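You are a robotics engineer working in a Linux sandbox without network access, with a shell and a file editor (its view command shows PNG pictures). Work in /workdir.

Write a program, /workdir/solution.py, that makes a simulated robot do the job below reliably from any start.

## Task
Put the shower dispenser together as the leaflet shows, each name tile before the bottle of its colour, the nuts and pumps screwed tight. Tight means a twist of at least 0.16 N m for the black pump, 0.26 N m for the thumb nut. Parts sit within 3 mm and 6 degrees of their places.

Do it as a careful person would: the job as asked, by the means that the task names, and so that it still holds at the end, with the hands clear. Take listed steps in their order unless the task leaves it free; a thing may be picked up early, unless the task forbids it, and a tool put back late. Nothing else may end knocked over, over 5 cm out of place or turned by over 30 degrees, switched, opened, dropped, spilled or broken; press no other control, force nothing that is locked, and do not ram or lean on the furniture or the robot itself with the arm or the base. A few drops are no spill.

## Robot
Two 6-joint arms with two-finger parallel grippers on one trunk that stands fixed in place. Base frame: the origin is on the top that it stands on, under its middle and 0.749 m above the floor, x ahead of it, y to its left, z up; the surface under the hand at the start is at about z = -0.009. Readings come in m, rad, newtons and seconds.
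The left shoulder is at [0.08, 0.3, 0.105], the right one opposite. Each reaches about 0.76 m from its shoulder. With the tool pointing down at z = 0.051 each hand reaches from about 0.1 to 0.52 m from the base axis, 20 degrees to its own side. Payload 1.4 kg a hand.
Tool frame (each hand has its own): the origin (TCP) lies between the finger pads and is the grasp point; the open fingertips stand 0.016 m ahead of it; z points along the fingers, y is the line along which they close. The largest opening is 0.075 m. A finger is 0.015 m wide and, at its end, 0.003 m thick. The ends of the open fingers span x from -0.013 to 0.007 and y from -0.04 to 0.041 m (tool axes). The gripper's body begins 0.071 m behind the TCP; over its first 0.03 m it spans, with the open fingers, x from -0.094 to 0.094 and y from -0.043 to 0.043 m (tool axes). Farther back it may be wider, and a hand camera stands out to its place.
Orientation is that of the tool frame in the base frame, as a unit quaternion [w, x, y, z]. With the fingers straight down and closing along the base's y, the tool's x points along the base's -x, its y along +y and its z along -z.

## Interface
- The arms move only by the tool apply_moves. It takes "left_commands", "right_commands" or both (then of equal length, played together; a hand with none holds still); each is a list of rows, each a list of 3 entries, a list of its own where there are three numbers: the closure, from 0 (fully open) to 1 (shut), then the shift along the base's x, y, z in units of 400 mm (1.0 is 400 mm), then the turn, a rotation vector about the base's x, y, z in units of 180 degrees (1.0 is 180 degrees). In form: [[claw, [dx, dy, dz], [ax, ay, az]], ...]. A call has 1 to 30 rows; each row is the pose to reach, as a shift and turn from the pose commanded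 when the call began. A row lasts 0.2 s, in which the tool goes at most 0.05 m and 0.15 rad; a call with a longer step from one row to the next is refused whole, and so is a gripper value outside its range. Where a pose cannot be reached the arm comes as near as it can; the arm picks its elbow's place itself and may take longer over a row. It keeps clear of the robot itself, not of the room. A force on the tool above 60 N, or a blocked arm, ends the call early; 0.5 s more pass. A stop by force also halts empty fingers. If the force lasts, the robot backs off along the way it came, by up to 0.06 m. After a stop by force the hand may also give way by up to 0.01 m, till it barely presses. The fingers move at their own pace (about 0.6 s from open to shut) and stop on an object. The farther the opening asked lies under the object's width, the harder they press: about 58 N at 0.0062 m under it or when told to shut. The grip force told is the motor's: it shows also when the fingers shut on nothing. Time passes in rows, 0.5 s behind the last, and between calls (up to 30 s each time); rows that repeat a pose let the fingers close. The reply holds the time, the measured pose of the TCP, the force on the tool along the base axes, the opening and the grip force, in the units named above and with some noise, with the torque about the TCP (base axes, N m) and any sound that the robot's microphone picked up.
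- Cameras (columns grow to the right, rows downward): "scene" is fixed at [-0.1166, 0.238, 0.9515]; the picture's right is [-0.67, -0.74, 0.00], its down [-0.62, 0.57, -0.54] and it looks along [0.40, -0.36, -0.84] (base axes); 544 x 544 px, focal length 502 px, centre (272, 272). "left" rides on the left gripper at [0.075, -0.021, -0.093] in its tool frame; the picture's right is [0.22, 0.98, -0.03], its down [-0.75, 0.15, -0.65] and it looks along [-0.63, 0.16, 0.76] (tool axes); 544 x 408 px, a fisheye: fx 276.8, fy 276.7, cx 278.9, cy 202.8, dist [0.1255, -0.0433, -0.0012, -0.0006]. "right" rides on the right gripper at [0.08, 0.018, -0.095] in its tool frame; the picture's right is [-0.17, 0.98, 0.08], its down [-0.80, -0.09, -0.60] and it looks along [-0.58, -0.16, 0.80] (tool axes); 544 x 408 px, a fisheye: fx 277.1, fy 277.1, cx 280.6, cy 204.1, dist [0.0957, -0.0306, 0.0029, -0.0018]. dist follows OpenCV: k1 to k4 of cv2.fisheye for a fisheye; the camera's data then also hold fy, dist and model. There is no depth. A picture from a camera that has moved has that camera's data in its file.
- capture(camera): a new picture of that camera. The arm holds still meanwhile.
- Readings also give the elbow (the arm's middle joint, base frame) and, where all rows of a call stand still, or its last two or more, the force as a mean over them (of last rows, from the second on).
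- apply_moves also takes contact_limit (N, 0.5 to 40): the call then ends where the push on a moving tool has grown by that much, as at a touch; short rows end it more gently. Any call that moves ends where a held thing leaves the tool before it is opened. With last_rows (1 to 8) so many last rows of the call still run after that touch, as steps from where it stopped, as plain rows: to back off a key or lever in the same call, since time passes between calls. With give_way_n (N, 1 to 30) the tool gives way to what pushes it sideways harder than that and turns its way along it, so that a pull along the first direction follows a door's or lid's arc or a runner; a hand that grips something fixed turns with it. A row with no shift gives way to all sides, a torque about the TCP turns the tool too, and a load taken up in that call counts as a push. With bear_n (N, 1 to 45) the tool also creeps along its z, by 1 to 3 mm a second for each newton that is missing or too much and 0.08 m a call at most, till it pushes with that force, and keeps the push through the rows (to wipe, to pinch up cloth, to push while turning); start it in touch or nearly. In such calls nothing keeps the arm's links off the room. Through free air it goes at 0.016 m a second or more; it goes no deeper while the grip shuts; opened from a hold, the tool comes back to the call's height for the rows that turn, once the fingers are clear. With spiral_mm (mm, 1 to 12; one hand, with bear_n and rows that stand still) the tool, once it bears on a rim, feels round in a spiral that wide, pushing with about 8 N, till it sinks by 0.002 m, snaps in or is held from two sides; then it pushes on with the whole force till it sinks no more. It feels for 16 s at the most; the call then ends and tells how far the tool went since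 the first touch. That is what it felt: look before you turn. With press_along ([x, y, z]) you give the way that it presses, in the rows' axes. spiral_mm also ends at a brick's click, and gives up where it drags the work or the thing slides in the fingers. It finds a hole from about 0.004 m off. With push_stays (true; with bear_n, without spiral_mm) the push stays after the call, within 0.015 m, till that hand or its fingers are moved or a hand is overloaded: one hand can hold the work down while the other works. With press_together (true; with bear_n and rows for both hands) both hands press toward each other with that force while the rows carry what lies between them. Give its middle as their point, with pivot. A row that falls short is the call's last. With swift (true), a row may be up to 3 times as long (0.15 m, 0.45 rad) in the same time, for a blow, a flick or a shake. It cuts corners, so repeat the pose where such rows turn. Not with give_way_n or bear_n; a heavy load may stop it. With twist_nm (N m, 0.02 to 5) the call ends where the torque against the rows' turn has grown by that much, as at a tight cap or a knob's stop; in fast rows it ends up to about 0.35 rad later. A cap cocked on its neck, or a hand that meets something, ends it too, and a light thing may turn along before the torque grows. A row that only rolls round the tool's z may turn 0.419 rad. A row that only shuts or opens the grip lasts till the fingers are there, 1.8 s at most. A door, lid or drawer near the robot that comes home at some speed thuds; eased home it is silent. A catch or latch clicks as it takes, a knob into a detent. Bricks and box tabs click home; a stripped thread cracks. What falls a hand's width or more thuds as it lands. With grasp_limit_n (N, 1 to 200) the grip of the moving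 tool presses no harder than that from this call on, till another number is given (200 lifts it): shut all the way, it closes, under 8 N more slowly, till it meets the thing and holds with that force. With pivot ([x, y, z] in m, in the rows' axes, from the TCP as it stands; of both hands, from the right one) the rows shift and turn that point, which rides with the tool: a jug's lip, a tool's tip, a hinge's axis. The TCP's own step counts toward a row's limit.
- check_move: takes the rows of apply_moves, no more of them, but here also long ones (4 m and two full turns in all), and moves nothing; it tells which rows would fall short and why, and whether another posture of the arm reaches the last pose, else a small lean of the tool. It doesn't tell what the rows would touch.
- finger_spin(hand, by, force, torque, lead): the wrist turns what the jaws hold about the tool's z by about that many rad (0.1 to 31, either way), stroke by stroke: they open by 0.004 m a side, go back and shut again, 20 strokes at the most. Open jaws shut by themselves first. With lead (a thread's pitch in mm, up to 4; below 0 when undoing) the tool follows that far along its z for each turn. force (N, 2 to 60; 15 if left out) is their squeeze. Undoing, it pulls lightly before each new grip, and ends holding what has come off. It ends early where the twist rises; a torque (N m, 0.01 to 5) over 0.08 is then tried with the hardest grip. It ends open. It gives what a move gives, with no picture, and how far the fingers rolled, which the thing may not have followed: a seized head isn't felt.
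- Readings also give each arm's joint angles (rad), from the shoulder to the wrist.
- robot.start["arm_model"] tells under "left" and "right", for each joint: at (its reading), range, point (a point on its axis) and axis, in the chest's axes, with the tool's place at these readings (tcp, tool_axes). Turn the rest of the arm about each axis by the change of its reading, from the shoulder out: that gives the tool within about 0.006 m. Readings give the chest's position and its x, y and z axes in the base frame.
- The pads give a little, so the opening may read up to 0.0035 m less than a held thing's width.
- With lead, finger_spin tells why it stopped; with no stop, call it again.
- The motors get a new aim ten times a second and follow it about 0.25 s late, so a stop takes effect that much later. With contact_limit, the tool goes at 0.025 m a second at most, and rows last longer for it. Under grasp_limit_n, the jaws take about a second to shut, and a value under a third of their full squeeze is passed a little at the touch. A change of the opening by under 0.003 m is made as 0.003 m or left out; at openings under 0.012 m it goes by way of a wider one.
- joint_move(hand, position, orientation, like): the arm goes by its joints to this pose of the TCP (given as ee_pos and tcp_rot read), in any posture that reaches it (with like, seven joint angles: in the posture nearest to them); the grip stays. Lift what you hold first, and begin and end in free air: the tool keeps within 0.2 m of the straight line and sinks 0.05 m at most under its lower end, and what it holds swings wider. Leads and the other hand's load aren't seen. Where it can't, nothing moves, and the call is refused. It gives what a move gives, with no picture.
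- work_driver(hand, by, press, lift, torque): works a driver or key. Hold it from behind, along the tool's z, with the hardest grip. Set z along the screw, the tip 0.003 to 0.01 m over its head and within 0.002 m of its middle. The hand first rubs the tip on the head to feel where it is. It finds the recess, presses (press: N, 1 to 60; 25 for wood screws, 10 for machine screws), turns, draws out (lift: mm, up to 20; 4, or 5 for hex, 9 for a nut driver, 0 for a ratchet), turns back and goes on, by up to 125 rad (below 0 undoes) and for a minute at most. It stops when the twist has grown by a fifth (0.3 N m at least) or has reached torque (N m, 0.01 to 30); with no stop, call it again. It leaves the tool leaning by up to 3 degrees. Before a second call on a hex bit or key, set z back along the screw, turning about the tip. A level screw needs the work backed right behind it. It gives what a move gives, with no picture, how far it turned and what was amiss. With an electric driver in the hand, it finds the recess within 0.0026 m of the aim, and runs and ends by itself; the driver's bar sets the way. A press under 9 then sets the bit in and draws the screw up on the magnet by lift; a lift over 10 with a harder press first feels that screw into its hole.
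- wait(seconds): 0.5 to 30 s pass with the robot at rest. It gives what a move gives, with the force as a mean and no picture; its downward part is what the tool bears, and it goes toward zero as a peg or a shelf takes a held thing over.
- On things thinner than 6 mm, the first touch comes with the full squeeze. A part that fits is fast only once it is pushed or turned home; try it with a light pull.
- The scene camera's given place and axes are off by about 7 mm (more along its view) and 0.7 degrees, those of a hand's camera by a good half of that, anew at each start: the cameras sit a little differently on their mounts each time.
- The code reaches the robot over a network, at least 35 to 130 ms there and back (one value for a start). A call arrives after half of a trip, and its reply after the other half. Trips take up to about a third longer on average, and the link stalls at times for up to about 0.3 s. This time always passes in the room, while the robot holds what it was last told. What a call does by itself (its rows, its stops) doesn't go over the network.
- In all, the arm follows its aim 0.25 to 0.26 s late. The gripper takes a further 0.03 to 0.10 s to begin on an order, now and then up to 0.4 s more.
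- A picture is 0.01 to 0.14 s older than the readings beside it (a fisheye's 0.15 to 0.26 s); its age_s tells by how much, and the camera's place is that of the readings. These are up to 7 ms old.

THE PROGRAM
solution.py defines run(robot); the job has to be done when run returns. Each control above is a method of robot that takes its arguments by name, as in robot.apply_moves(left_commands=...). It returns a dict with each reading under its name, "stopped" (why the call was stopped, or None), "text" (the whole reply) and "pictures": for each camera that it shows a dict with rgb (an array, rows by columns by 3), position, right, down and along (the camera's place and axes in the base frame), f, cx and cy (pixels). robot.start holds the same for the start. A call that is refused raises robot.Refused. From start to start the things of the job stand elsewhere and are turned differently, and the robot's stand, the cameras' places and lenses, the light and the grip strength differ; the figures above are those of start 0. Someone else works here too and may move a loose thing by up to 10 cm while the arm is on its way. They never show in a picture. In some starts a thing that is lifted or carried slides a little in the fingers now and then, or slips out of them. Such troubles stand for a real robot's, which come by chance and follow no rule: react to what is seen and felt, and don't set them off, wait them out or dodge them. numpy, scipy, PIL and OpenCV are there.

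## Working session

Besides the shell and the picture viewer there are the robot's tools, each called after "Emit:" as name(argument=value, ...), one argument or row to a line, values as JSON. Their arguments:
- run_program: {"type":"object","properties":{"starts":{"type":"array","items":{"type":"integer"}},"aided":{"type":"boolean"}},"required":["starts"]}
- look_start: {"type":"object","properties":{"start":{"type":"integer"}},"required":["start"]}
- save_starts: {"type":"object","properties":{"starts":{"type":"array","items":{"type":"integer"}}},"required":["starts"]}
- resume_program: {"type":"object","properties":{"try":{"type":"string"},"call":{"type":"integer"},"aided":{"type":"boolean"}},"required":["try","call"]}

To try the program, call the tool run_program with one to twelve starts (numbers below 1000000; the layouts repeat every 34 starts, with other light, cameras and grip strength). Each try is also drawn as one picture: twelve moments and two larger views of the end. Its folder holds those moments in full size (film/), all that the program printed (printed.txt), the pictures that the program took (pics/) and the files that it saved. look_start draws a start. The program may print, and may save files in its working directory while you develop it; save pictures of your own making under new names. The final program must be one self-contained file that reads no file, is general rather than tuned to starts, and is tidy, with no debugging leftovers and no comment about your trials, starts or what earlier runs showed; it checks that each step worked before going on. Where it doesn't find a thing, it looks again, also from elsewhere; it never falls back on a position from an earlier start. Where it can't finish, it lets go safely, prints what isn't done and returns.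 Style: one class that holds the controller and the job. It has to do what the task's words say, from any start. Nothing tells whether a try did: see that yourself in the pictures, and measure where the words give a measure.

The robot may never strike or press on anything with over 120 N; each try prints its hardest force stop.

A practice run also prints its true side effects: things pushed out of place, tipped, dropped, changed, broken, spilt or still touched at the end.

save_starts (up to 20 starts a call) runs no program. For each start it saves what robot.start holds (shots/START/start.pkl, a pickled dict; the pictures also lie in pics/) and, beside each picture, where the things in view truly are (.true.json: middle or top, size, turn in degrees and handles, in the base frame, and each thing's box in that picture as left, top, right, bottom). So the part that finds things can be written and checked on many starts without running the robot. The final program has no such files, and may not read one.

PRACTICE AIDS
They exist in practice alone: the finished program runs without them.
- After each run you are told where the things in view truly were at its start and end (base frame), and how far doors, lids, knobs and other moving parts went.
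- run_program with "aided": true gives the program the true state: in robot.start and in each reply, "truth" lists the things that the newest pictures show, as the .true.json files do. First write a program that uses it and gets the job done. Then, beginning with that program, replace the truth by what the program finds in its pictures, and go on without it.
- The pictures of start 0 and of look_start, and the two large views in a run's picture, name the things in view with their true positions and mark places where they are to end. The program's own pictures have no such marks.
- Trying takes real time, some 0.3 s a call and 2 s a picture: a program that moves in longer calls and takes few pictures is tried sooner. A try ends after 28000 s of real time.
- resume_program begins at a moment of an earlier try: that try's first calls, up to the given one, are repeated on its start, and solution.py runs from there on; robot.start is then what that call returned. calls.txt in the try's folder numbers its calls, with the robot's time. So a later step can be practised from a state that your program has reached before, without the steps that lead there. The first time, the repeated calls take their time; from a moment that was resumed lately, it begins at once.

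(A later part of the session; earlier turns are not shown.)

```bash
cd /workdir; cat src/30_vision.py src/40_finding.py src/45_grips.py
```

```text
# ---------------------------------------------------------------- pictures

def make_view(picture):
    """A picture with its lens and its camera's pose as the robot reads it."""
    pose = shift(*picture["position"])
    left, _, right = np.linalg.svd(np.c_[picture["right"], picture["down"], picture["along"]])
    pose[:3, :3] = left @ right
    return Record(rgb=cv2.GaussianBlur(np.asarray(picture["rgb"], np.uint8), (0, 0), 0.6), pose=pose,
                  focal=np.array([picture["f"], picture["fy"]]),
                  centre=np.array([picture["cx"], picture["cy"]]), bend=np.r_[picture["dist"][::-1], 1])


def project(view, points):
    local = (points - view.pose[:3, 3]) @ view.pose[:3, :3]
    aside = length(local[..., :2]) + 1e-12
    angle = np.arctan2(aside, local[..., 2])
    radius = angle * np.polyval(view.bend, np.minimum(angle ** 2, 2))
    return local[..., :2] * (radius / aside)[..., None] * view.focal + view.centre


def sample(image, pixels, mode=cv2.INTER_LINEAR):
    """The image at an array of pixel positions; zero outside it."""
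    if not pixels.size:
        return np.zeros(pixels.shape[:-1] + image.shape[2:], image.dtype)
    values = cv2.remap(image, pixels.astype(np.float32).reshape(len(pixels), -1, 2), None, mode)
    return values.reshape(pixels.shape[:-1] + image.shape[2:])


def free_mask(view):
    """Non-zero where the picture shows neither the hand nor its own border."""
    mask = np.zeros(view.rgb.shape[:2], np.uint8)
    mask[3:-3, 3:-3] = 1
    rows, columns = np.indices(mask.shape)
    mask[np.hypot(columns - view.centre[0], rows - view.centre[1]) > 1.1 * view.focal[0]] = 0
    tool, opening = view.pose @ invert(view.arm.camera), view.opening
    sections = ((0.016, -0.006, 0.003), (-0.012, -0.03, 0.008), (-0.06, -0.075, 0.028), (-0.08, -0.075, 0.028))
    hulls = [[(x, sign * (opening / 2 + y), z) for z, back, thick in pair for x in (back, 0.0055) for y in (0, thick)]
             for sign in (1, -1) for pair in zip(sections, sections[1:])]
    hulls.append(list(itertools.product((-0.1, 0.005), (-0.06, 0, 0.06), (-0.06, -0.2))))
    for hull in hulls:
        outline = cv2.convexHull(project(view, apply(tool, np.array(hull))).round().astype(np.int32))
        cv2.fillConvexPoly(mask, outline, 0)
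    return cv2.erode(mask, np.ones((5, 5), np.uint8))


def in_sight(view, points, blockers=()):
    """Which points the view shows, given things that may hide them."""
    seen, blockers = sample(view.free, project(view, points), cv2.INTER_NEAREST) > 0, [*blockers, *view.blockers]
    if seen.any() and blockers:
        eye, middle = view.pose[:3, 3], points[seen].mean(0)
        centres = np.array([centre_of(thing) for thing in blockers]) - eye
        along = np.clip(centres @ unit(middle - eye), 0, length(middle - eye))
        aside = length(centres - along[:, None] * unit(middle - eye)) - length(points[seen] - middle).max()
        for thing, distance in zip(blockers, aside):
            if distance < thing.shape.radius:
                seen[seen] = ~hidden_by(thing.shape, thing.pose, eye, points[seen], 0.001)
    return seen


def outline(view, shape, pose, blockers=()):
    """The shape's visible edge points, their outward normals in the picture and their contrasts."""
    eye = (view.pose[:3, 3] - pose[:3, 3]) @ pose[:3, :3]
    points, tangent, face, beyond, rounding, contrast = np.split(shape.edges, [3, 6, 9, 12, 13], 1)
    toward = unit(eye - points)
    outward = np.cross(tangent, toward)
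    crease = (dot(beyond, toward) > 0) & (dot(beyond, face) < 0.5)
    seen = (dot(face, toward) >= 0) & (length(outward) > 0.3) & ~(crease & (rounding[:, 0] > 0))
    seen &= ~(crease & ((dot(beyond, toward) > dot(face, toward)) | contrast.any(1)))
    outward = unit(outward)
    local = points + rounding * outward
    world = apply(pose, local)
    seen[seen] = in_sight(view, world[seen], blockers)
    seen[seen] = ~hidden_by(shape, pose, view.pose[:3, 3], world[seen], -0.0018)
    pixels = project(view, world[seen])
    along = unit(project(view, apply(pose, local[seen] + 1e-4 * tangent[seen])) - pixels)
    return Record(view=view, points=local[seen], pixels=pixels, along=along,
                  normals=along[:, ::-1] * [-1, 1], contrast=contrast[seen], index=np.flatnonzero(seen))


def edge_strength(trace, offsets):
    """For each edge point, how much the picture looks like that edge at offsets along its normal."""
    steps = np.r_[offsets[0] - 1, offsets[0] - 0.5, offsets, offsets[-1] + 0.5, offsets[-1] + 1]
    pixels = trace.pixels[:, None] + steps[:, None] * trace.normals[:, None]
    lanes = np.array([sample(trace.view.rgb, pixels + k * trace.along[:, None]) for k in (-1.5, 0, 1.5)], np.float32)
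    lanes /= lanes.mean((0, 2), keepdims=True) + 20
    profile = lanes.mean(0)
    across = profile[:, :-4] - profile[:, 4:]
    lengthwise = length(lanes[0] - lanes[2])[:, 2:-2] / 1.5
    strength = np.where(trace.contrast.any(1)[:, None], dot(across, trace.contrast[:, None]), length(across))
    free = sample(trace.view.free, pixels[:, 2:-2], cv2.INTER_NEAREST)
    return np.maximum(strength - lengthwise, 0) * free


def edge_candidates(trace, reach, keep=3):
    """Offsets (px) and weights of the best few edges near each edge point."""
    offsets = np.arange(-np.ceil(reach), np.ceil(reach) + 0.1, 0.5)
    strength = edge_strength(trace, offsets)
    before, at, after = strength[:, :-2], strength[:, 1:-1], strength[:, 2:]
    peaks = np.where((at > before) & (at >= after) & (np.minimum(before, after) > 0), at, 0)
    places = offsets[1:-1] + 0.25 * (after - before) / np.maximum(2 * at - before - after, 1e-6) * (peaks > 0)
    best = np.argsort(-peaks, 1)[:, :keep]
    peaks = np.take_along_axis(peaks, best, 1)
    weights = peaks ** 2 / (peaks ** 2 + 0.06 ** 2) * np.sqrt(peaks / (peaks[:, :1] + 1e-9))
    return np.take_along_axis(places, best, 1), weights


def agreement(trace):
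    """For each edge point, from 0 to 1, how well an edge in the picture bears it out."""
    places, weights = edge_candidates(trace, 3)
    return (weights * np.exp(-(places / 1.3) ** 2)).max(1)


def fit_outline(views, shape, pose, spread, reaches, blockers=(), growth=0.0):
    """Move the shape until its outline lies on edges of the pictures.

    spread (6 x n) spans the likely steps from the given pose, and growth is the likely
    change in size; reaches (m) says how far to look for edges in each round. Gives the
    pose, the factor in size, the number of edge points in sight, and the share found of
    all of them and of those whose contrast is known.
    """
    spread = np.block([[spread, np.zeros((6, 1))], [np.zeros(spread.shape[1]), growth]])
    moved = np.zeros(spread.shape[1])
    start, pieces = pose, [(shape.solids, shape.edges)]
    for reach in reaches:
        traces = [t for t in (outline(v, shape, pose, blockers) for v in views) if len(t.points) > 3]
        if not traces:
            break
        for trace in traces:
            world = apply(pose, trace.points)
            span = max(2.0, reach * trace.view.focal[0] / length(world - trace.view.pose[:3, 3]).mean())
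            trace.places, trace.weights = edge_candidates(trace, span)
            slope = dot(project(trace.view, world + 1e-4 * np.eye(3)[:, None]) - trace.pixels, trace.normals).T / 1e-4
            lever = world - pose[:3, 3]
            trace.slope = np.c_[slope, np.cross(lever, slope), dot(lever, slope)] @ spread
            trace.span = np.full((len(world), 1), span)
        slope, places, weights, span = (np.vstack([getattr(t, name) for t in traces])
                                        for name in ("slope", "places", "weights", "span"))
        step = np.zeros_like(moved)
        for share in (0.7, 0.5, 0.35, 0.25, 0.25):
            width = np.maximum(share * span, 0.7)
            pull = weights * np.exp(-0.5 * ((places - (slope @ step)[:, None]) / width) ** 2)
            pull /= (pull.sum(1, keepdims=True) + 0.3) * width ** 2
            step = np.linalg.solve(slope.T @ (slope * pull.sum(1)[:, None]) + np.eye(len(step)),
                                   slope.T @ dot(pull, places) - moved)
        moved += step
        pose, shape = nudge(start, spread[:6] @ moved), make_shape(pieces, 1 + spread[6] @ moved)
    traces = [outline(view, shape, pose, blockers) for view in views]
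    found, marked = np.hstack([(agreement(trace), trace.contrast.any(1)) for trace in traces] + [([], [])])
    return Record(pose=pose, factor=1 + spread[6] @ moved, count=len(found), share=found.sum() / (len(found) + 5),
                  marked_share=found @ marked / (marked.sum() + 5))
# ---------------------------------------------------------------- finding things

def flat(across, turning, up=0.0005, tipping=0.0):
    """Spread of a pose for fit_outline."""
    return np.diag([across, across, up, tipping, tipping, turning])


def paint(mask, points, value):
    """Fill the points' hull in a mask of the table map."""
    cells = (points[:, 1::-1] - [MAP_Y[0], MAP_X[0]]) / CELL
    cv2.fillConvexPoly(mask, cv2.convexHull(cells.astype(np.int32)), value)


def bare_area(table, things):
    """A mask of the map: the table less what stands on it."""
    area = np.full((len(MAP_X), len(MAP_Y)), table is None, np.uint8)
    if table:
        paint(area, corners_of(table)[0], 1)
    for corners in itertools.chain(*map(corners_of, things)):
        if corners[:, 2].min() < 0.02 and corners[:, 2].max() > 0.0135:
            paint(area, corners, 0)
    return cv2.erode(area, np.ones((5, 5), np.uint8))


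def mosaic(views, height, blockers):
    """The detail of all views, laid over each other on the table map raised to the given height."""
    total = np.zeros((len(MAP_X), len(MAP_Y), 3), np.float32)
    count = np.zeros(total.shape[:2], np.float32)
    solids = [corners for thing in blockers for corners in corners_of(thing) if corners[:, 2].max() > height + 0.02]
    for view in views:
        pixels, seen = map_pixels(view, height)
        eye = view.pose[:3, 3]
        for corners in solids:
            drop = np.clip(eye[2] - corners[:, 2:], 0.05, eye[2] - height)
            paint(seen, eye + (corners - eye) * (eye[2] - height) / drop, 0)
        detail = np.log(view.rgb + np.float32(15))
        detail -= cv2.blur(detail, (31, 31))
        cv2.accumulate(sample(detail, pixels), total, seen)
        count += seen
    return total / (count[..., None] + 1)


def peaks_of(scores, count):
    """Rows and columns of the highest scores that lie apart."""
    for _ in range(count):
        cell = cv2.minMaxLoc(scores)[3]
        cv2.circle(scores, cell, 10, 0, -1)
        yield cell[::-1]


def plan_view(shape, rest):
    """Height of the resting shape's main outline from above, and its points, directions and contrasts."""
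    above = Record(pose=shift(0.01, 0.02, 20) @ turn("x", np.pi), focal=1, centre=1, bend=[1], free=np.ones((3, 3)),
                   blockers=[])
    trace = outline(above, shape, rest)
    points = apply(rest, trace.points)
    level = np.abs(points[:, 2] - points[:, 2:]) < 0.009
    chosen = np.flatnonzero(level[level.sum(1).argmax()])
    chosen = chosen[np.linspace(0, len(chosen) - 1, min(len(chosen), 60)).astype(int)]
    directions = np.arctan2(-trace.normals[chosen, 1], trace.normals[chosen, 0])
    return points[chosen, 2].mean(), points[chosen], directions, trace.contrast[chosen]


def likely_poses(views, shape, rest, yaws, area, blockers, count):
    """The poses on the table, within the area (a mask of the map), that fit the pictures best."""
    height, points, directions, contrasts = plan_view(shape, rest)
    detail = mosaic(views, height, blockers)
    along_x, along_y = (cv2.Sobel(detail, -1, dx, 1 - dx, scale=0.25) for dx in (0, 1))
    rows, columns = np.nonzero(area)
    top, bottom, left, right = rows.min(), rows.max() + 1, columns.min(), columns.max() + 1
    pad = int(length(points).max() / CELL) + 2

    @functools.cache
    def response(sector, contrast):
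        cosine, sine = math.cos(sector * np.pi / 8), math.sin(sector * np.pi / 8)
        across, along = cosine * along_x + sine * along_y, cosine * along_y - sine * along_x
        if any(contrast):
            across, along = (cv2.transform(slope, -np.array([contrast])) for slope in (across, along))
        else:
            across, along = (np.sqrt(cv2.transform(slope ** 2, np.ones((1, 3)))) for slope in (across, along))
        strength = cv2.dilate(np.maximum(across - np.abs(along), 0), None) ** 2
        return np.pad((255 * strength / (strength + 0.07 ** 2)).astype(np.uint8), pad)

    best = np.zeros((bottom - top, right - left), np.float32)
    best_yaw = np.zeros_like(best)
    sides = (directions * 2 / np.pi).round().astype(int) % 4
    for yaw in np.arange(*yaws, 2.5 / pad):
        cells = (apply(turn("z", yaw), points)[:, :2] / CELL).round().astype(int) + pad
        sectors = ((directions + yaw) * 8 / np.pi).round() % np.where(contrasts.any(1), 16, 8)
        sums = [np.full(best.shape, 1 + 40 * n, np.uint16) for n in np.bincount(sides)]
        for (i, j), side, sector, contrast in zip(cells, sides, sectors, contrasts):
            sums[side] += response(sector, tuple(contrast))[top + i:bottom + i, left + j:right + j]
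        score = np.prod(sums, 0, np.float32)
        best_yaw[score > best] = yaw
        np.maximum(best, score, out=best)
    best *= area[top:bottom, left:right]
    return [shift(MAP_X[top + i], MAP_Y[left + j]) @ turn("z", float(best_yaw[i, j])) @ rest
            for i, j in peaks_of(best, count)]


def poses_by_darkness(views, shape, rest, yaws, area, blockers, count):
    """The like for a black thing: its first solid lies on one of the darkest spots, and all turns are tried."""
    darkness = -cv2.GaussianBlur(mosaic(views, rest[2, 3], blockers).max(-1), (0, 0), 3) * area
    for i, j in peaks_of(darkness, count):
        poses = shift(MAP_X[i], MAP_Y[j]) @ turn("z", np.arange(*yaws, 0.26)) @ rest @ shift(*-shape.solids[0, :3])
        near = best_views(views, Record(shape=shape, pose=poses[0]), blockers, 5)
        yield max((fit_outline(near, shape, pose, flat(0.004, 0.15, 0.003, 0.1), (0.008, 0.005), blockers)
                   for pose in poses), key=lambda fit: fit.share).pose


def shows(view, thing, blockers):
    return len(outline(view, thing.shape, thing.pose, blockers).points) > 10


def best_views(views, thing, blockers, count=7):
    """The views that show most of the thing from nearby."""
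    points = apply(thing.pose, thing.shape.edges[::9, :3])
    worth = [in_sight(v, points, blockers).mean() / length(v.pose[:3, 3] - centre_of(thing)) for v in views]
    return [views[n] for n in np.argsort(worth)[::-1][:count] if worth[n]]


def fit_leaflet(views, table, blockers):
    """The best fit of the leaflet, which stands in the far half of the table."""
    guesses = [make_thing("leaflet", table.pose @ shift(x, y, 0.007) @ turn("x", LEAFLET_SLOPE))
               for x, y in zip(*grid(np.linspace(-0.18, 0.18, 7), (0.1, 0.15, 0.2, 0.25)))]
    return max((fit_outline(best_views(views, guess, blockers), guess.shape, guess.pose, flat(0.04, 0.15, 0.002, 0.005),
                            (0.06, 0.04, 0.03, 0.02, 0.01, 0.006), blockers, 0.05) for guess in guesses),
               key=lambda fit: fit.share)


def best_roll(views, thing, blockers):
    """The thing's pose, turned about its own axis to where it fits the views best."""
    poses = thing.pose @ turn("z", np.arange(0, 360, 12) * DEG)
    return max(poses, key=lambda pose: sum((agreement(outline(v, thing.shape, pose, blockers)) - 0.25).sum()
                                           for v in views))


def colours_at(views, points, blockers):
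    seen = [sample(view.rgb, project(view, points))[in_sight(view, points, blockers)] for view in views]
    return np.vstack(seen + [(0, 0, 0)]) + 3.0


def name_up(views, tile, blockers):
    """The pose of a tile that lies flat, turned round if its lettering is not in its upper half."""
    stripes = np.linspace((-0.7, 1, 0), (0.7, 1, 0), 9) + np.outer((0.26, 0.5, 0.74), Z)[:, None]
    low, middle, high = (colours_at(views, apply(tile.pose, s * tile.shape.high), blockers).mean() for s in stripes)
    turned = abs(low - middle) > abs(high - middle)
    return tile.pose @ shift(z=tile.shape.high[2] * turned) @ turn("y", np.pi * turned)


def redness_at(views, points, blockers):
    """A number that is high for orange, near zero for cream and low for teal."""
    red, green, _ = colours_at(views, points, blockers).T
    return np.median(np.log(red / green))


def redness_of(views, thing, blockers):
    points = thing.shape.centre + np.array([(-0.4, 0, 0.2), (0, 0, 0.25), (0.4, 0, 0.2)]) * thing.shape.high
    return redness_at(views, apply(thing.pose, points), blockers)


def colour_order(views, leaflet, blockers):
    """For teal, cream and orange, the place (0 to 2 from the left) that step 2 of the leaflet gives it."""
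    spots = apply(leaflet.pose, LEAFLET_BOTTLES * leaflet.shape.high)
    return np.argsort([redness_at(views, spot[None], blockers) for spot in spots])
# ---------------------------------------------------------------- grips

def hold(height, width, out, cost=0.0, around=0, flip=0):
    """A place for the fingers on a part.

    It has the height of the point held, the part's width there, how far out on the fingers the point lies, a cost,
    and the turns (deg) of the fingers round the part's axis and round its front.
    """
    return height, width, out, cost, around, flip


# turns: the ways round its axis (deg) in which the part is the same to the fingers.
# leans: of the tool against the part's axis (deg), the best one first; above zero the camera is on top.
# back: how far the open hand stands off. lever: how far from its axis the part has to fit.
# mouths: where it may stick on the way down: the height over its seat, the level on the part that sticks, its play.
# tilts: by how much (deg) its top may lean to the stand's front as it goes in.
GRIPS = {
    "bottle": Record(turns=range(0, 360, 90), tilts=(0,),
                     holds=(hold(0.09, 0.0475, 0), hold(0.07, 0.0475, 0), hold(0.05, 0.0475, 0, 0.5),
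                            hold(0.092, 0.0475, 0.012, 3), *(hold(0.12, 0.022, 0.007, 8, way) for way in (0, 30, 60))),
                     leans=(0, -85, -70, -55, -40, -30, -20, -10, 10, 20, 30, 45, 60, 70, 80),
                     back=0.045, weight=0.8, lever=0.024, mouths=((0.02, 0, 0.0012),)),
    "bar": Record(turns=(0, 180), tilts=(0, 2, 4), holds=(hold(0.006, 0.038, 0.008), hold(0.006, 0.038, 0.0115, 2)),
                  leans=(0, -40, -30, -20, -10, 10, 20, 30, 40),
                  back=0.035, weight=1.5, lever=0.09, mouths=((0.026, 0, 0.0015), (0.016, 0, 0.0011))),
    "nut": Record(turns=range(0, 360, 15), tilts=(0,),
                  holds=(hold(0.0105, 0.026, 0.008), hold(0.0125, 0.026, 0.008, 0.5)),
                  leans=(0, -80, -65, -50, -40, -30, -20, -10, 10, 20, 35, 50, 65, 80),
                  back=0.035, weight=0.3, lever=0.007, mouths=((0.0034, 0, 0.001),)),
    "pump": Record(turns=range(0, 360, 12), tilts=(0,),
                   holds=(hold(0.011, 0.031, 0.007), hold(0.005, 0.031, 0.009, 1), hold(0.014, 0.031, 0.01, 0.7),
                          hold(-0.03, 0.0044, 0.008, 4), hold(-0.055, 0.0044, 0.008, 5),
                          hold(-0.078, 0.0044, 0.008, 7), hold(0.04, 0.02, 0.009, 8)),
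                   leans=(-60, -130, -115, -100, -88, -80, -70, -48, -36, 36, 48, 60, 72, 84, 100, 115, 130),
                   back=0.04, weight=0.3, lever=0.01, mouths=((0.0935, TUBE_Z, 0.004), (0.0085, 0, 0.0012))),
    "tile": Record(turns=(0, 180), tilts=(0, 3, 6),
                   holds=(hold(0.026, 0.046, 0.007, 0, 90), hold(0.03, 0.046, 0.009, 0.5, 90),
                          hold(0.027, 0.046, 0.0138, 2, 90), hold(0.028, 0.006, 0.006, 3),
                          hold(0.022, 0.046, 0.0195, 6, 90), hold(0.017, 0.034, 0.018, 7, 90, 90)),
                   leans=(-35, -115, -100, -85, -72, -60, -53, -46, -25, -15, 0, 15, 25, 35, 46, 53, 70, 85, 100, 115),
                   back=0.035, weight=0.1, lever=0.03, mouths=((0.012, 0, 0.0009),)),
}
# How far a part is raised off the table before it is carried.
LIFT = 0.025


def grips_of(part, scale):
    """The ways (hold and lean x turn) to hold the part: the tool's poses in its frame, the widths and the costs."""
    spec, solids = GRIPS[part.kind], part.shape.solids
    ways = np.array([(*place, lean * DEG) for place in spec.holds for lean in spec.leans])
    ways[:, :2] *= scale
    height, width, out, cost, around, flip, lean = ways.T[..., None]
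    poses = (shift(z=height) @ turn("y", flip * DEG) @ turn("z", (around + spec.turns) * DEG)
             @ turn("y", np.pi + lean) @ shift(0.002, 0, -out))
    out_of_sight = 60 * np.maximum(-height * np.sin(lean) - 0.025, 0)
    edge_on = 12 * np.maximum(1 - np.abs(lean / DEG - 36) / 35, 0) * (part.kind == "tile") * (around > 0)
    costs = np.tile(cost + out_of_sight + edge_on + (np.abs(lean) - np.abs(lean[0])) ** 2, len(spec.turns))
    for row, tools, (level, size, *_) in zip(costs, poses, ways):
        untouched = solids[(solids[:, 0] != 0) | (np.abs(solids[:, 2] - level) > solids[:, 5] + 1e-6)]
        for bodies, opening, margin in ((solids, size + SPARE, 0.003), (untouched, size, 0.0048 * scale)):
            balls = carry(tools, hand_balls(0, opening)).reshape(-1, 4)
            free = distance_to(bodies, balls[:, :3]) - balls[:, 3]
            row[free.reshape(len(row), -1).min(1) < margin] = np.inf
    return poses, np.broadcast_to(width, costs.shape), costs


def squeeze(free, snug, least, price):
    """The cost of so little room: 5 where it is snug, then up to the price more, and infinite under the least."""
    cost = 5 * snug / np.maximum(free, snug) + price * np.maximum(snug - free, 0) / (snug - least)
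    return np.where(free > least, cost, np.inf)


def rise_of(part, scale):
    """How far over its seat the part is lined up."""
    return GRIPS[part.kind].mouths[0][0] * scale + 0.011
```

```bash
cd /workdir; cat src/60_seeing.py src/65_planning.py
```

```text
    # ------------------------------------------------------------ seeing

    def look(self, arm):
        """A picture from the hand's camera, with the camera's true pose."""
        view = make_view(self.robot.capture(camera=arm.name)["pictures"][arm.name])
        view.arm, view.opening, view.reading, view.pose = arm, arm.opening, arm.reading, arm.tool @ arm.camera
        view.terms = error_terms(arm.reading, arm.heading)
        view.free, view.blockers = free_mask(view), [hand_of(self.other(arm))]
        return view

    def viewpoint(self, arm, point, distance, dislike, blockers):
        """Cost and joint angles of a good place to see the point from; dislike rates the directions from it."""
        around, tilt, far, roll, up, aside = self.random.uniform(
            (-np.pi, 0.1, 0.85, -np.pi, -0.45, -0.4), (np.pi, 1.3, 1.6, np.pi, -0.15, 0.4), (2500, 6)).T
        cameras = (shift(*point) @ turn("z", around) @ turn("y", tilt + np.pi) @ shift(z=-far * distance)
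                   @ turn("z", roll) @ turn("x", up) @ turn("y", aside))
        q = joint_angles(arm.base, cameras @ invert(arm.camera))
        cost = far + dislike(unit(cameras[:, :3, 3] - point)) + 0.1 * length(q - arm.q)
        for thing in blockers:
            cost += 2 * hidden_by(thing.shape, thing.pose, point, cameras[:, :3, 3], 0.003)
        fit = np.flatnonzero((self.room(arm, q) > 0) & (np.abs(q[:, 0]) < 1.7))
        fit = fit[self.clearances(arm, q[fit], self.things).min(1) > 0.03]
        return min(((cost[n], arm, q[n]) for n in fit), key=lambda option: option[0], default=(np.inf, arm, PARKED))

    def look_at(self, point, distance, count, excepted=None, arms=None):
        """Pictures of the point from different sides."""
        views = []

        def dislike(ways):
            return (np.arccos(ways[:, 2]) - 0.5) ** 2 + sum(
                np.maximum(0.7 - length(ways - unit(view.pose[:3, 3] - point)), 0) for view in views)

        for _ in range(count):
            options = [self.viewpoint(arm, point, distance, dislike, self.besides(excepted))
                       for arm in arms or self.arms]
            _, arm, q = min(options, key=lambda option: option[0] + 0.4 * self.parked(option[1]))
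            with contextlib.suppress(RuntimeError):
                self.travel(arm, q)
                views.append(self.look(arm))
        return views

    def survey(self, views):
        """Add pictures of the table from high up, from all postures that the walls allow and that are new."""
        for arm in self.arms:
            for q in (np.r_[swing, posture] for posture, swings in SURVEY for swing in swings):
                options = q + arm.trim[:6] - np.outer(np.arange(0, 0.6, 0.1), [arm.side, 0, 0, 0, 0, 0])
                for q in options[self.clearances(arm, options, self.things).min(1) > 0.025][:1]:
                    if all(view.arm is not arm or length(view.reading - q) > 0.3 for view in views):
                        self.travel(arm, q)
                        if arm.opening > 0.016:
                            self.open_to(arm, 0.013)
                        views.append(self.look(arm))

    def refit(self, views, thing, reaches=(0.006, 0.004, 0.003)):
        """Correct the pose of a thing that lies loose, and say what share of its outline is there.

        A single view changes the pose only a little, unless it shows clearly that the thing has moved.
        """
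        blockers = self.besides(thing)
        views = best_views(views, thing, blockers)
        if len(views) > 1:
            up = {"pump": 0.003, "bar": 0.003, "tile": 0, "tile holder": 0}.get(thing.kind, 0.001)
            spread = flat(reaches[0], 0.15, up, 0.12 if thing.kind == "pump" else 0.005)
            fit = fit_outline(views, thing.shape, thing.pose, spread, reaches, blockers)
            if thing.kind in ("pump", "bottle") and fit.share > 0.25:
                thing.pose = fit.pose
                fit = fit_outline(views, thing.shape, best_roll(views, thing, blockers), spread, reaches, blockers)
        else:
            near, far = (fit_outline(views, thing.shape, thing.pose, spread, reaches, blockers)
                         for spread in (flat(0.002, 0.003), flat(reaches[0], 0.15)))
            fit = far if far.share > near.share + 0.2 else near
        thing.pose = fit.pose
        if thing.kind == "pump" and len(views) > 1:
            return min(fit.share, fit.marked_share)
        return max(fit.share, (fit.share + fit.marked_share) / 2 * (thing.kind == "bottle"))

    def measure_stand(self, views, stand, reaches):
        """Correct the stand's pose and size, and say what share of its outline is there."""
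        blockers = self.besides(stand)
        fit = fit_outline(best_views(views, stand, blockers, 12), stand.shape, stand.pose, flat(0.005, 0.05),
                          reaches, blockers, 0.05)
        stand.pose, stand.shape = fit.pose, make_shape([(stand.shape.solids, stand.shape.edges)], fit.factor)
        return fit.share

    def all_of(self, kind):
        return [thing for thing in self.things if thing.kind == kind]

    def missing(self, kind):
        return STOCK[kind][0] - len(self.all_of(kind))

    def adopt(self, views, kind, poses):
        """Add things of this kind near those of the poses that the views bear out."""
        guesses = [make_thing(kind, pose, self.scale) for pose in poses]
        shares = [self.refit(views, guess) for guess in guesses]
        for share, guess in sorted(zip(shares, guesses), key=lambda pair: -pair[0]):
            core = np.r_[corners_of(guess)[0].mean(0), 0][None, None]
            taken = any(clearance(core, thing)[0] < 0.008 * (thing.kind == kind) for thing in self.things)
            if share > STOCK[kind][1] and self.missing(kind) and not taken:
                guess.redness = redness_of(best_views(views, guess, self.things), guess, self.things)
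                if kind not in COLOURED or all(abs(twin.redness - guess.redness) > 0.15 for twin in self.all_of(kind)):
                    self.things.append(guess)

    def search(self, views, kind, ways=1):
        """Look through the views for what is missing of this kind, lying in its usual way or in more ways."""
        holders = self.all_of("tile holder") * (kind == "tile")
        poses = [holder.pose @ self.scaled(x, 0, 0.0057) for holder in holders for x in PLACES]
        if self.missing(kind):
            shape, area = make_thing(kind, None, self.scale).shape, bare_area(self.table, self.things)
            finders = [(likely_poses, 8 * self.missing(kind))] + [(poses_by_darkness, 8)] * (kind == "pump")
            for rest in rests_of(kind, self.scale)[:ways * (ways > 1 or not holders)]:
                poses += [pose for finder, count in finders
                          for pose in finder(views, shape, rest, (0, 2 * np.pi), area, self.things, count)]
            self.adopt(views, kind, poses)

    def scaled(self, x, y, z):
        return shift(x * self.scale, y * self.scale, z * self.scale)

    def find_stand(self, views):
        """Find the stand, and round it the table and the room that the arms may use."""
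        self.things = robot_fixtures(self.arms)
        area = bare_area(None, self.things)
        guesses = [make_thing("stand", pose, scale) for scale in (0.95, 1.05) for pose in likely_poses(
            views, make_thing("stand", None, scale).shape, shift(), FACING, area, self.things, 2)]
        shares = [self.measure_stand(views, guess, (0.012, 0.006, 0.004, 0.003)) for guess in guesses]
        if max(shares) < STOCK["stand"][1]:
            raise RuntimeError("the stand is not to be seen")
        self.stand, self.table = guesses[np.argmax(shares)], make_thing("table", None)
        area = np.hypot(MAP_X[:, None] - self.stand.pose[0, 3], MAP_Y - self.stand.pose[1, 3]) < 0.1
        self.table.pose = likely_poses(views, self.table.shape, shift(), FACING, area, self.things, 1)[0]
        self.things += [self.stand, make_thing("walls", self.table.pose)]

    def recalibrate(self, views):
        calibrate(self.arms, views, (8, 3))
        self.read(self.reply)
        self.measure_stand(views, self.stand, (0.008, 0.004, 0.002, 0.002))
        self.scale = self.stand.shape.radius / make_thing("stand", None).shape.radius

    def take_stock(self):
        """Calibrate the arms, read the leaflet and find all things."""
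        sides = [box((0, side * 1.59, 0), (2, 2, 2), 9) for side in (1, -1)]
        self.things, views = robot_fixtures(self.arms) + [make_thing("walls", shift(), pieces=sides)], []
        for arm in self.arms:
            path = np.array([arm.q, arm.q, arm.q, PARKED])
            path[1:3, 1:4] = (0, 1.3, 1.45), PARKED[1:4]
            self.follow(arm, subdivide(path, 0.04))
        self.survey(views)
        calibrate(self.arms, views, (32, 10))
        self.read(self.reply)
        self.find_stand(views)
        self.survey(views)
        self.recalibrate(views)
        fit = fit_leaflet(views, self.table, self.things)
        leaflet = make_thing("leaflet", fit.pose, fit.factor)
        self.order = colour_order(best_views(views, leaflet, self.things), leaflet, self.things)
        self.things.append(leaflet)
        for kind in STOCK:
            self.search(views, kind, 1 + (kind == "pump holder"))
        self.things += [make_thing("bar rest", shift(*bar.pose[:2, 3]) @ turn("z", yaw_of(bar.pose)), self.scale)
                        for bar in self.all_of("bar")]
        for arm in self.arms[::-1]:
            for swing, reach in ((0.3, 0.3), (-0.2, 0.42), (-0.8, 0.42), (-0.9, 0.25)):
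                spot = arm.base @ turn("z", swing * arm.side) @ shift(reach, 0, -0.1)
                views += self.look_at(spot[:3, 3], 0.2, 2, arms=[arm])
        self.recalibrate(views)
        for thing in self.besides(self.stand):
            if thing.kind in STOCK:
                thing.shape = make_thing(thing.kind, None, self.scale).shape
                self.refit(views, thing, (0.008, 0.004, 0.003))
        for kind in STOCK:
            self.search(views, kind, 2)

    def loose(self, kind):
        return [thing for thing in self.all_of(kind) if thing.seat is None]

    def fitted(self, *kinds):
        return [thing for thing in self.things if thing.kind in kinds and thing.seat is not None]

    def inspect(self, kind, views):
        """Look closely at the loose parts of this kind whose poses are in doubt, and forget those that aren't there."""
        for part in self.loose(kind):
            if not part.inspected:
                close = self.look_at(centre_of(part), 0.14 + part.shape.radius, 3, part)
                self.refit(close, part, (0.008, 0.005))
                together = self.refit(close, part, (0.005, 0.003, 0.002))
                singly = [fit_outline([view], part.shape, part.pose, flat(0.002, 0, 0.002), (0.003, 0.002),
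                                      self.besides(part)).share for view in close]
                part.inspected = max(together + 0.03, sum(singly) / 3 - 0.1) > STOCK[kind][1]
                if kind == "tile" and part.pose[2, 2] < 0.5:
                    part.pose = name_up(close, part, self.besides(part))
                if not part.inspected:
                    self.things = self.besides(part)
                    views += close

    def locate(self, kind):
        """Make sure where the parts of this kind are; seek missing ones nearby, then from above, then from low down."""
        views = []
        self.inspect(kind, views)
        for stage in range(not views, 5):
            if not self.missing(kind) or (stage and self.loose(kind) and kind in THREADS):
                return
            if stage:
                self.survey(views)
            spots = [centre_of(thing) for thing in self.all_of("pump holder") + [self.stand]] * (stage == 2)
            spots += list(self.random.uniform((0.05, -0.65, 0), (0.6, 0.65, 0), (8 * (stage > 2), 3)))
            for spot in spots:
                views += self.look_at(spot * [1, 1, 0] + 0.02 * Z, 0.27, 5 if stage == 2 else 2)
            self.search(views, kind, 2)
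            self.inspect(kind, views)
        if self.missing(kind):
            raise RuntimeError("a %s is nowhere to be seen" % kind)

    def fit_stand(self, views, pose, reaches):
        """The fit of the stand, together with the bottles and the bar in it, near this pose."""
        parts = self.fitted("bottle", "bar")
        shape = make_shape([moved(self.stand.shape, 0 * Z)] + [moved(part.shape, part.seat[:3, 3]) for part in parts])
        level = shift(*pose[:2, 3]) @ turn("z", yaw_of(pose))
        return fit_outline(views, shape, level, flat(reaches[0] / 3, 2 * reaches[0], 0.001, 0.002), reaches,
                           self.besides(self.stand, *parts))

    def see_stand(self, views, alone=True):
        """The stand's pose as the views show it; in the end by its outline alone, since the parts in it have play."""
        near, far = (self.fit_stand(views, self.stand.pose, first + (0.006, 0.003, 0.002, 0.001))
                     for first in ((), (0.018, 0.012, 0.008)))
        fit = far if far.share > near.share + 0.15 else near
        if fit.count > 80 and fit.share < 0.2:
            raise RuntimeError("the stand is not where it was")
        return fit_outline(views, self.stand.shape, fit.pose, alone * flat(0.0007, 0.003, 0), (0.002, 0.001),
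                           self.besides(self.stand)).pose

    def see_seated(self, views, part, up):
        """The pose of a part in the stand, within the play that it has there."""
        return fit_outline(views, part.shape, part.pose, flat(0.001, 0, up), (0.002, 0.001), self.besides(part)).pose

    def set_stand(self, pose):
        self.stand.pose = pose
        for part in self.fitted(*SEATS):
            part.pose = pose @ part.seat

    def relocate_stand(self):
        """Find the stand again, in case that it has been moved."""
        views, reaches = self.look_at(centre_of(self.stand), 0.3, 4, self.stand), (0.02, 0.012, 0.006, 0.003)
        fit = self.fit_stand(views, self.stand.pose, reaches)
        if fit.share < 0.45:
            self.survey(views)
            others = self.besides(self.stand, *self.fitted(*SEATS))
            poses = likely_poses(views, self.stand.shape, shift(), FACING, bare_area(self.table, others), others, 6)
            fit = max(fit, *(self.fit_stand(views, pose, reaches) for pose in poses), key=lambda fit: fit.share)
        self.set_stand(fit.pose)
    # ------------------------------------------------------------ planning

    def access(self, arm, part, tools, widths, rise):
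        """What it costs to take or leave the part with the tool in these poses; infinite where it can't be done.

        The last of the margins to joint limits and to other things may be used up, at a high cost.
        Poses like those in which something has gone wrong with this part cost more.
        """
        back, things, cost = GRIPS[part.kind].back, self.besides(part), np.full(tools.shape[:-2], np.inf)
        for width in np.unique(widths):
            chosen = (widths == width) & (np.abs(tools[..., 2, 1]) < 0.7) & (tools[..., 2, 2] < 0)
            chosen[chosen] = self.room(arm, joint_angles(arm.base, tools[chosen])) > 0.01
            poses = tools[chosen]
            stages = [poses @ shift(z=-back * n / 2) for n in range(3)]
            stages += [shift(z=height) @ poses for height in {0, 0.2 * rise, 0.45 * rise, rise}]
            q = joint_angles(arm.base, np.array(stages))
            value = squeeze(self.room(arm, q).min(0), 0.01, -0.02, 10) + 8 * poses[:, 2, 1] ** 2
            for n, angles in enumerate(q):
                left = np.isfinite(value)
                free = self.clearances(arm, angles[left], things, width + SPARE * (n < 3))
                value[left] += 5 / len(q) * (squeeze(free[:, :-1].min(1), 0.0006, -0.015, 40)
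                                             + squeeze(free[:, -1], 0.0004, -0.002, 10))
            cost[chosen] = value
        for failed_arm, tool in part.failures:
            unlike = length(length((tools - tool) * [1.6, 1.6, 1.6, 6]))
            cost += 3 * len(part.failures) * (failed_arm is arm) * np.exp(-unlike ** 2)
        return cost

    def plan_stroke(self, part, eagerness):
        """A grip from which a seated part can be turned far, and how far; a steep tool pushes the stand least."""
        grips, widths, liking = grips_of(part, self.scale)
        costs = np.array([self.access(arm, part, part.pose @ grips, widths, 0) for arm in self.arms])
        costs += self.whim(part, costs.shape)
        onward = np.array([np.roll(costs, n, -1) for n in range(costs.shape[-1] // 2 + 1)])
        angles = np.linspace(0, np.pi, len(onward))[1:]
        costs = np.maximum.accumulate(onward)[1:] + eagerness / angles[:, None, None, None]
        costs += liking + 5 * (1 + grips[..., 2, 2])
        steps, arm, way, around = np.unravel_index(costs.argmin(), costs.shape)
        return Record(cost=costs.min(), part=part, arm=self.arms[arm], grip=grips[way, around], width=widths[way, 0],
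                      angle=angles[steps])

    def free_spots(self, part, lying):
        """Poses on the bare table in which the part, found in the pose lying, may be put down for a while."""
        x, y, yaw = self.random.uniform((0.1, -0.5, 0), (0.5, 0.5, 2 * np.pi), (600, 3)).T
        rests = [shift(), shift(*-lying[:2, 3]) @ lying if lying[2, 2] < 0.5 and lying[2, 3] < 0.03 else shift()]
        if part.kind == "pump":
            rests = rests_of("pump", self.scale)[0] @ turn("z", [-np.arctan2(lying[2, 1], lying[2, 0]), 1.8, -1.8])
        poses = shift(x, y * np.abs(2 * y)) @ turn("z", yaw) @ self.random.choice(rests, len(x))
        points = part.shape.edges[::7, :3]
        balls = carry(poses, np.c_[points, np.full(len(points), 0.02)])
        inside = np.abs(apply(invert(self.table.pose), poses[:, :3, 3])[:, :2]) < np.array(TABLE_SIZE) / 2 - 0.1
        return poses[np.all([clearance(balls, thing) > 0 for thing in self.besides(part)], 0) & inside.all(1)][:80]

    def plan(self, part, seat, aside=False):
        """The best next move for a part: to its seat, or (always, if it is to go aside) to a spot on the way there."""
        grips, widths, liking = grips_of(part, self.scale)
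        tilts = np.array(GRIPS[part.kind].tilts)
        seated = np.concatenate(seat @ turn("x", tilts[:, None, None] * DEG) @ grips, 1)
        take, fit = (np.array([self.access(arm, part, tools, widths[:, :1], rise) for arm in self.arms]) for tools, rise
                     in ((part.pose @ grips, LIFT), (self.stand.pose @ seated, rise_of(part, self.scale))))
        eyes = (seated @ self.arms[0].camera)[..., :3, 3].reshape(-1, 3)
        for thing in self.fitted("bottle", "bar"):
            fit += 1.5 * hidden_by(thing.shape, thing.seat, seat[:3, 3], eyes, 0).reshape(fit.shape[1:])
        fit += tilts.repeat(grips.shape[1])
        take, places = take + liking + self.whim(part, take.shape), [None]
        leave = np.broadcast_to(fit.min(-1, keepdims=True), take.shape)[None]
        visit, costs = leave[:0], take + leave + 99 * aside
        for good_enough in (6, 12, 20, 40):
            if costs.min() < good_enough or costs.min() < take.min() + fit.min() + good_enough - 4:
                break
            useful = np.any([cost < cost.min() + good_enough / 2 for cost in (take, leave[0] + liking)], (0, 1))
            useful |= good_enough > 20
            for spots in np.array_split(self.free_spots(part, part.pose), 4):
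                places.extend(spots)
                more = np.full((len(spots), *take.shape), np.inf)
                for n, arm in enumerate(self.arms):
                    more[:, n, useful] = self.access(arm, part, spots[:, None] @ grips[useful], widths[useful], LIFT)
                visit = np.r_[visit, more]
            for _ in range(2):
                onward = (visit + liking + leave.min(0)).min((1, 2, 3), keepdims=True)
                leave = np.r_[leave[:1], visit + onward + 2]
            costs = np.r_[costs[:1], take + leave[1:]]
        place, arm, way, around = np.unravel_index(costs.argmin(), costs.shape)
        return Record(cost=costs.min(), part=part, arm=self.arms[arm], grip=grips[way, around], width=widths[way, 0],
                      spot=places[place], seat=seated[way, fit[arm, way].argmin()] @ invert(grips[way, around]))

    def whim(self, part, shape):
        """Random costs for each arm and way, so that what has failed is tried differently."""
        return min(len(part.failures), 6) * self.random.random(shape[:2] + (1,))
```

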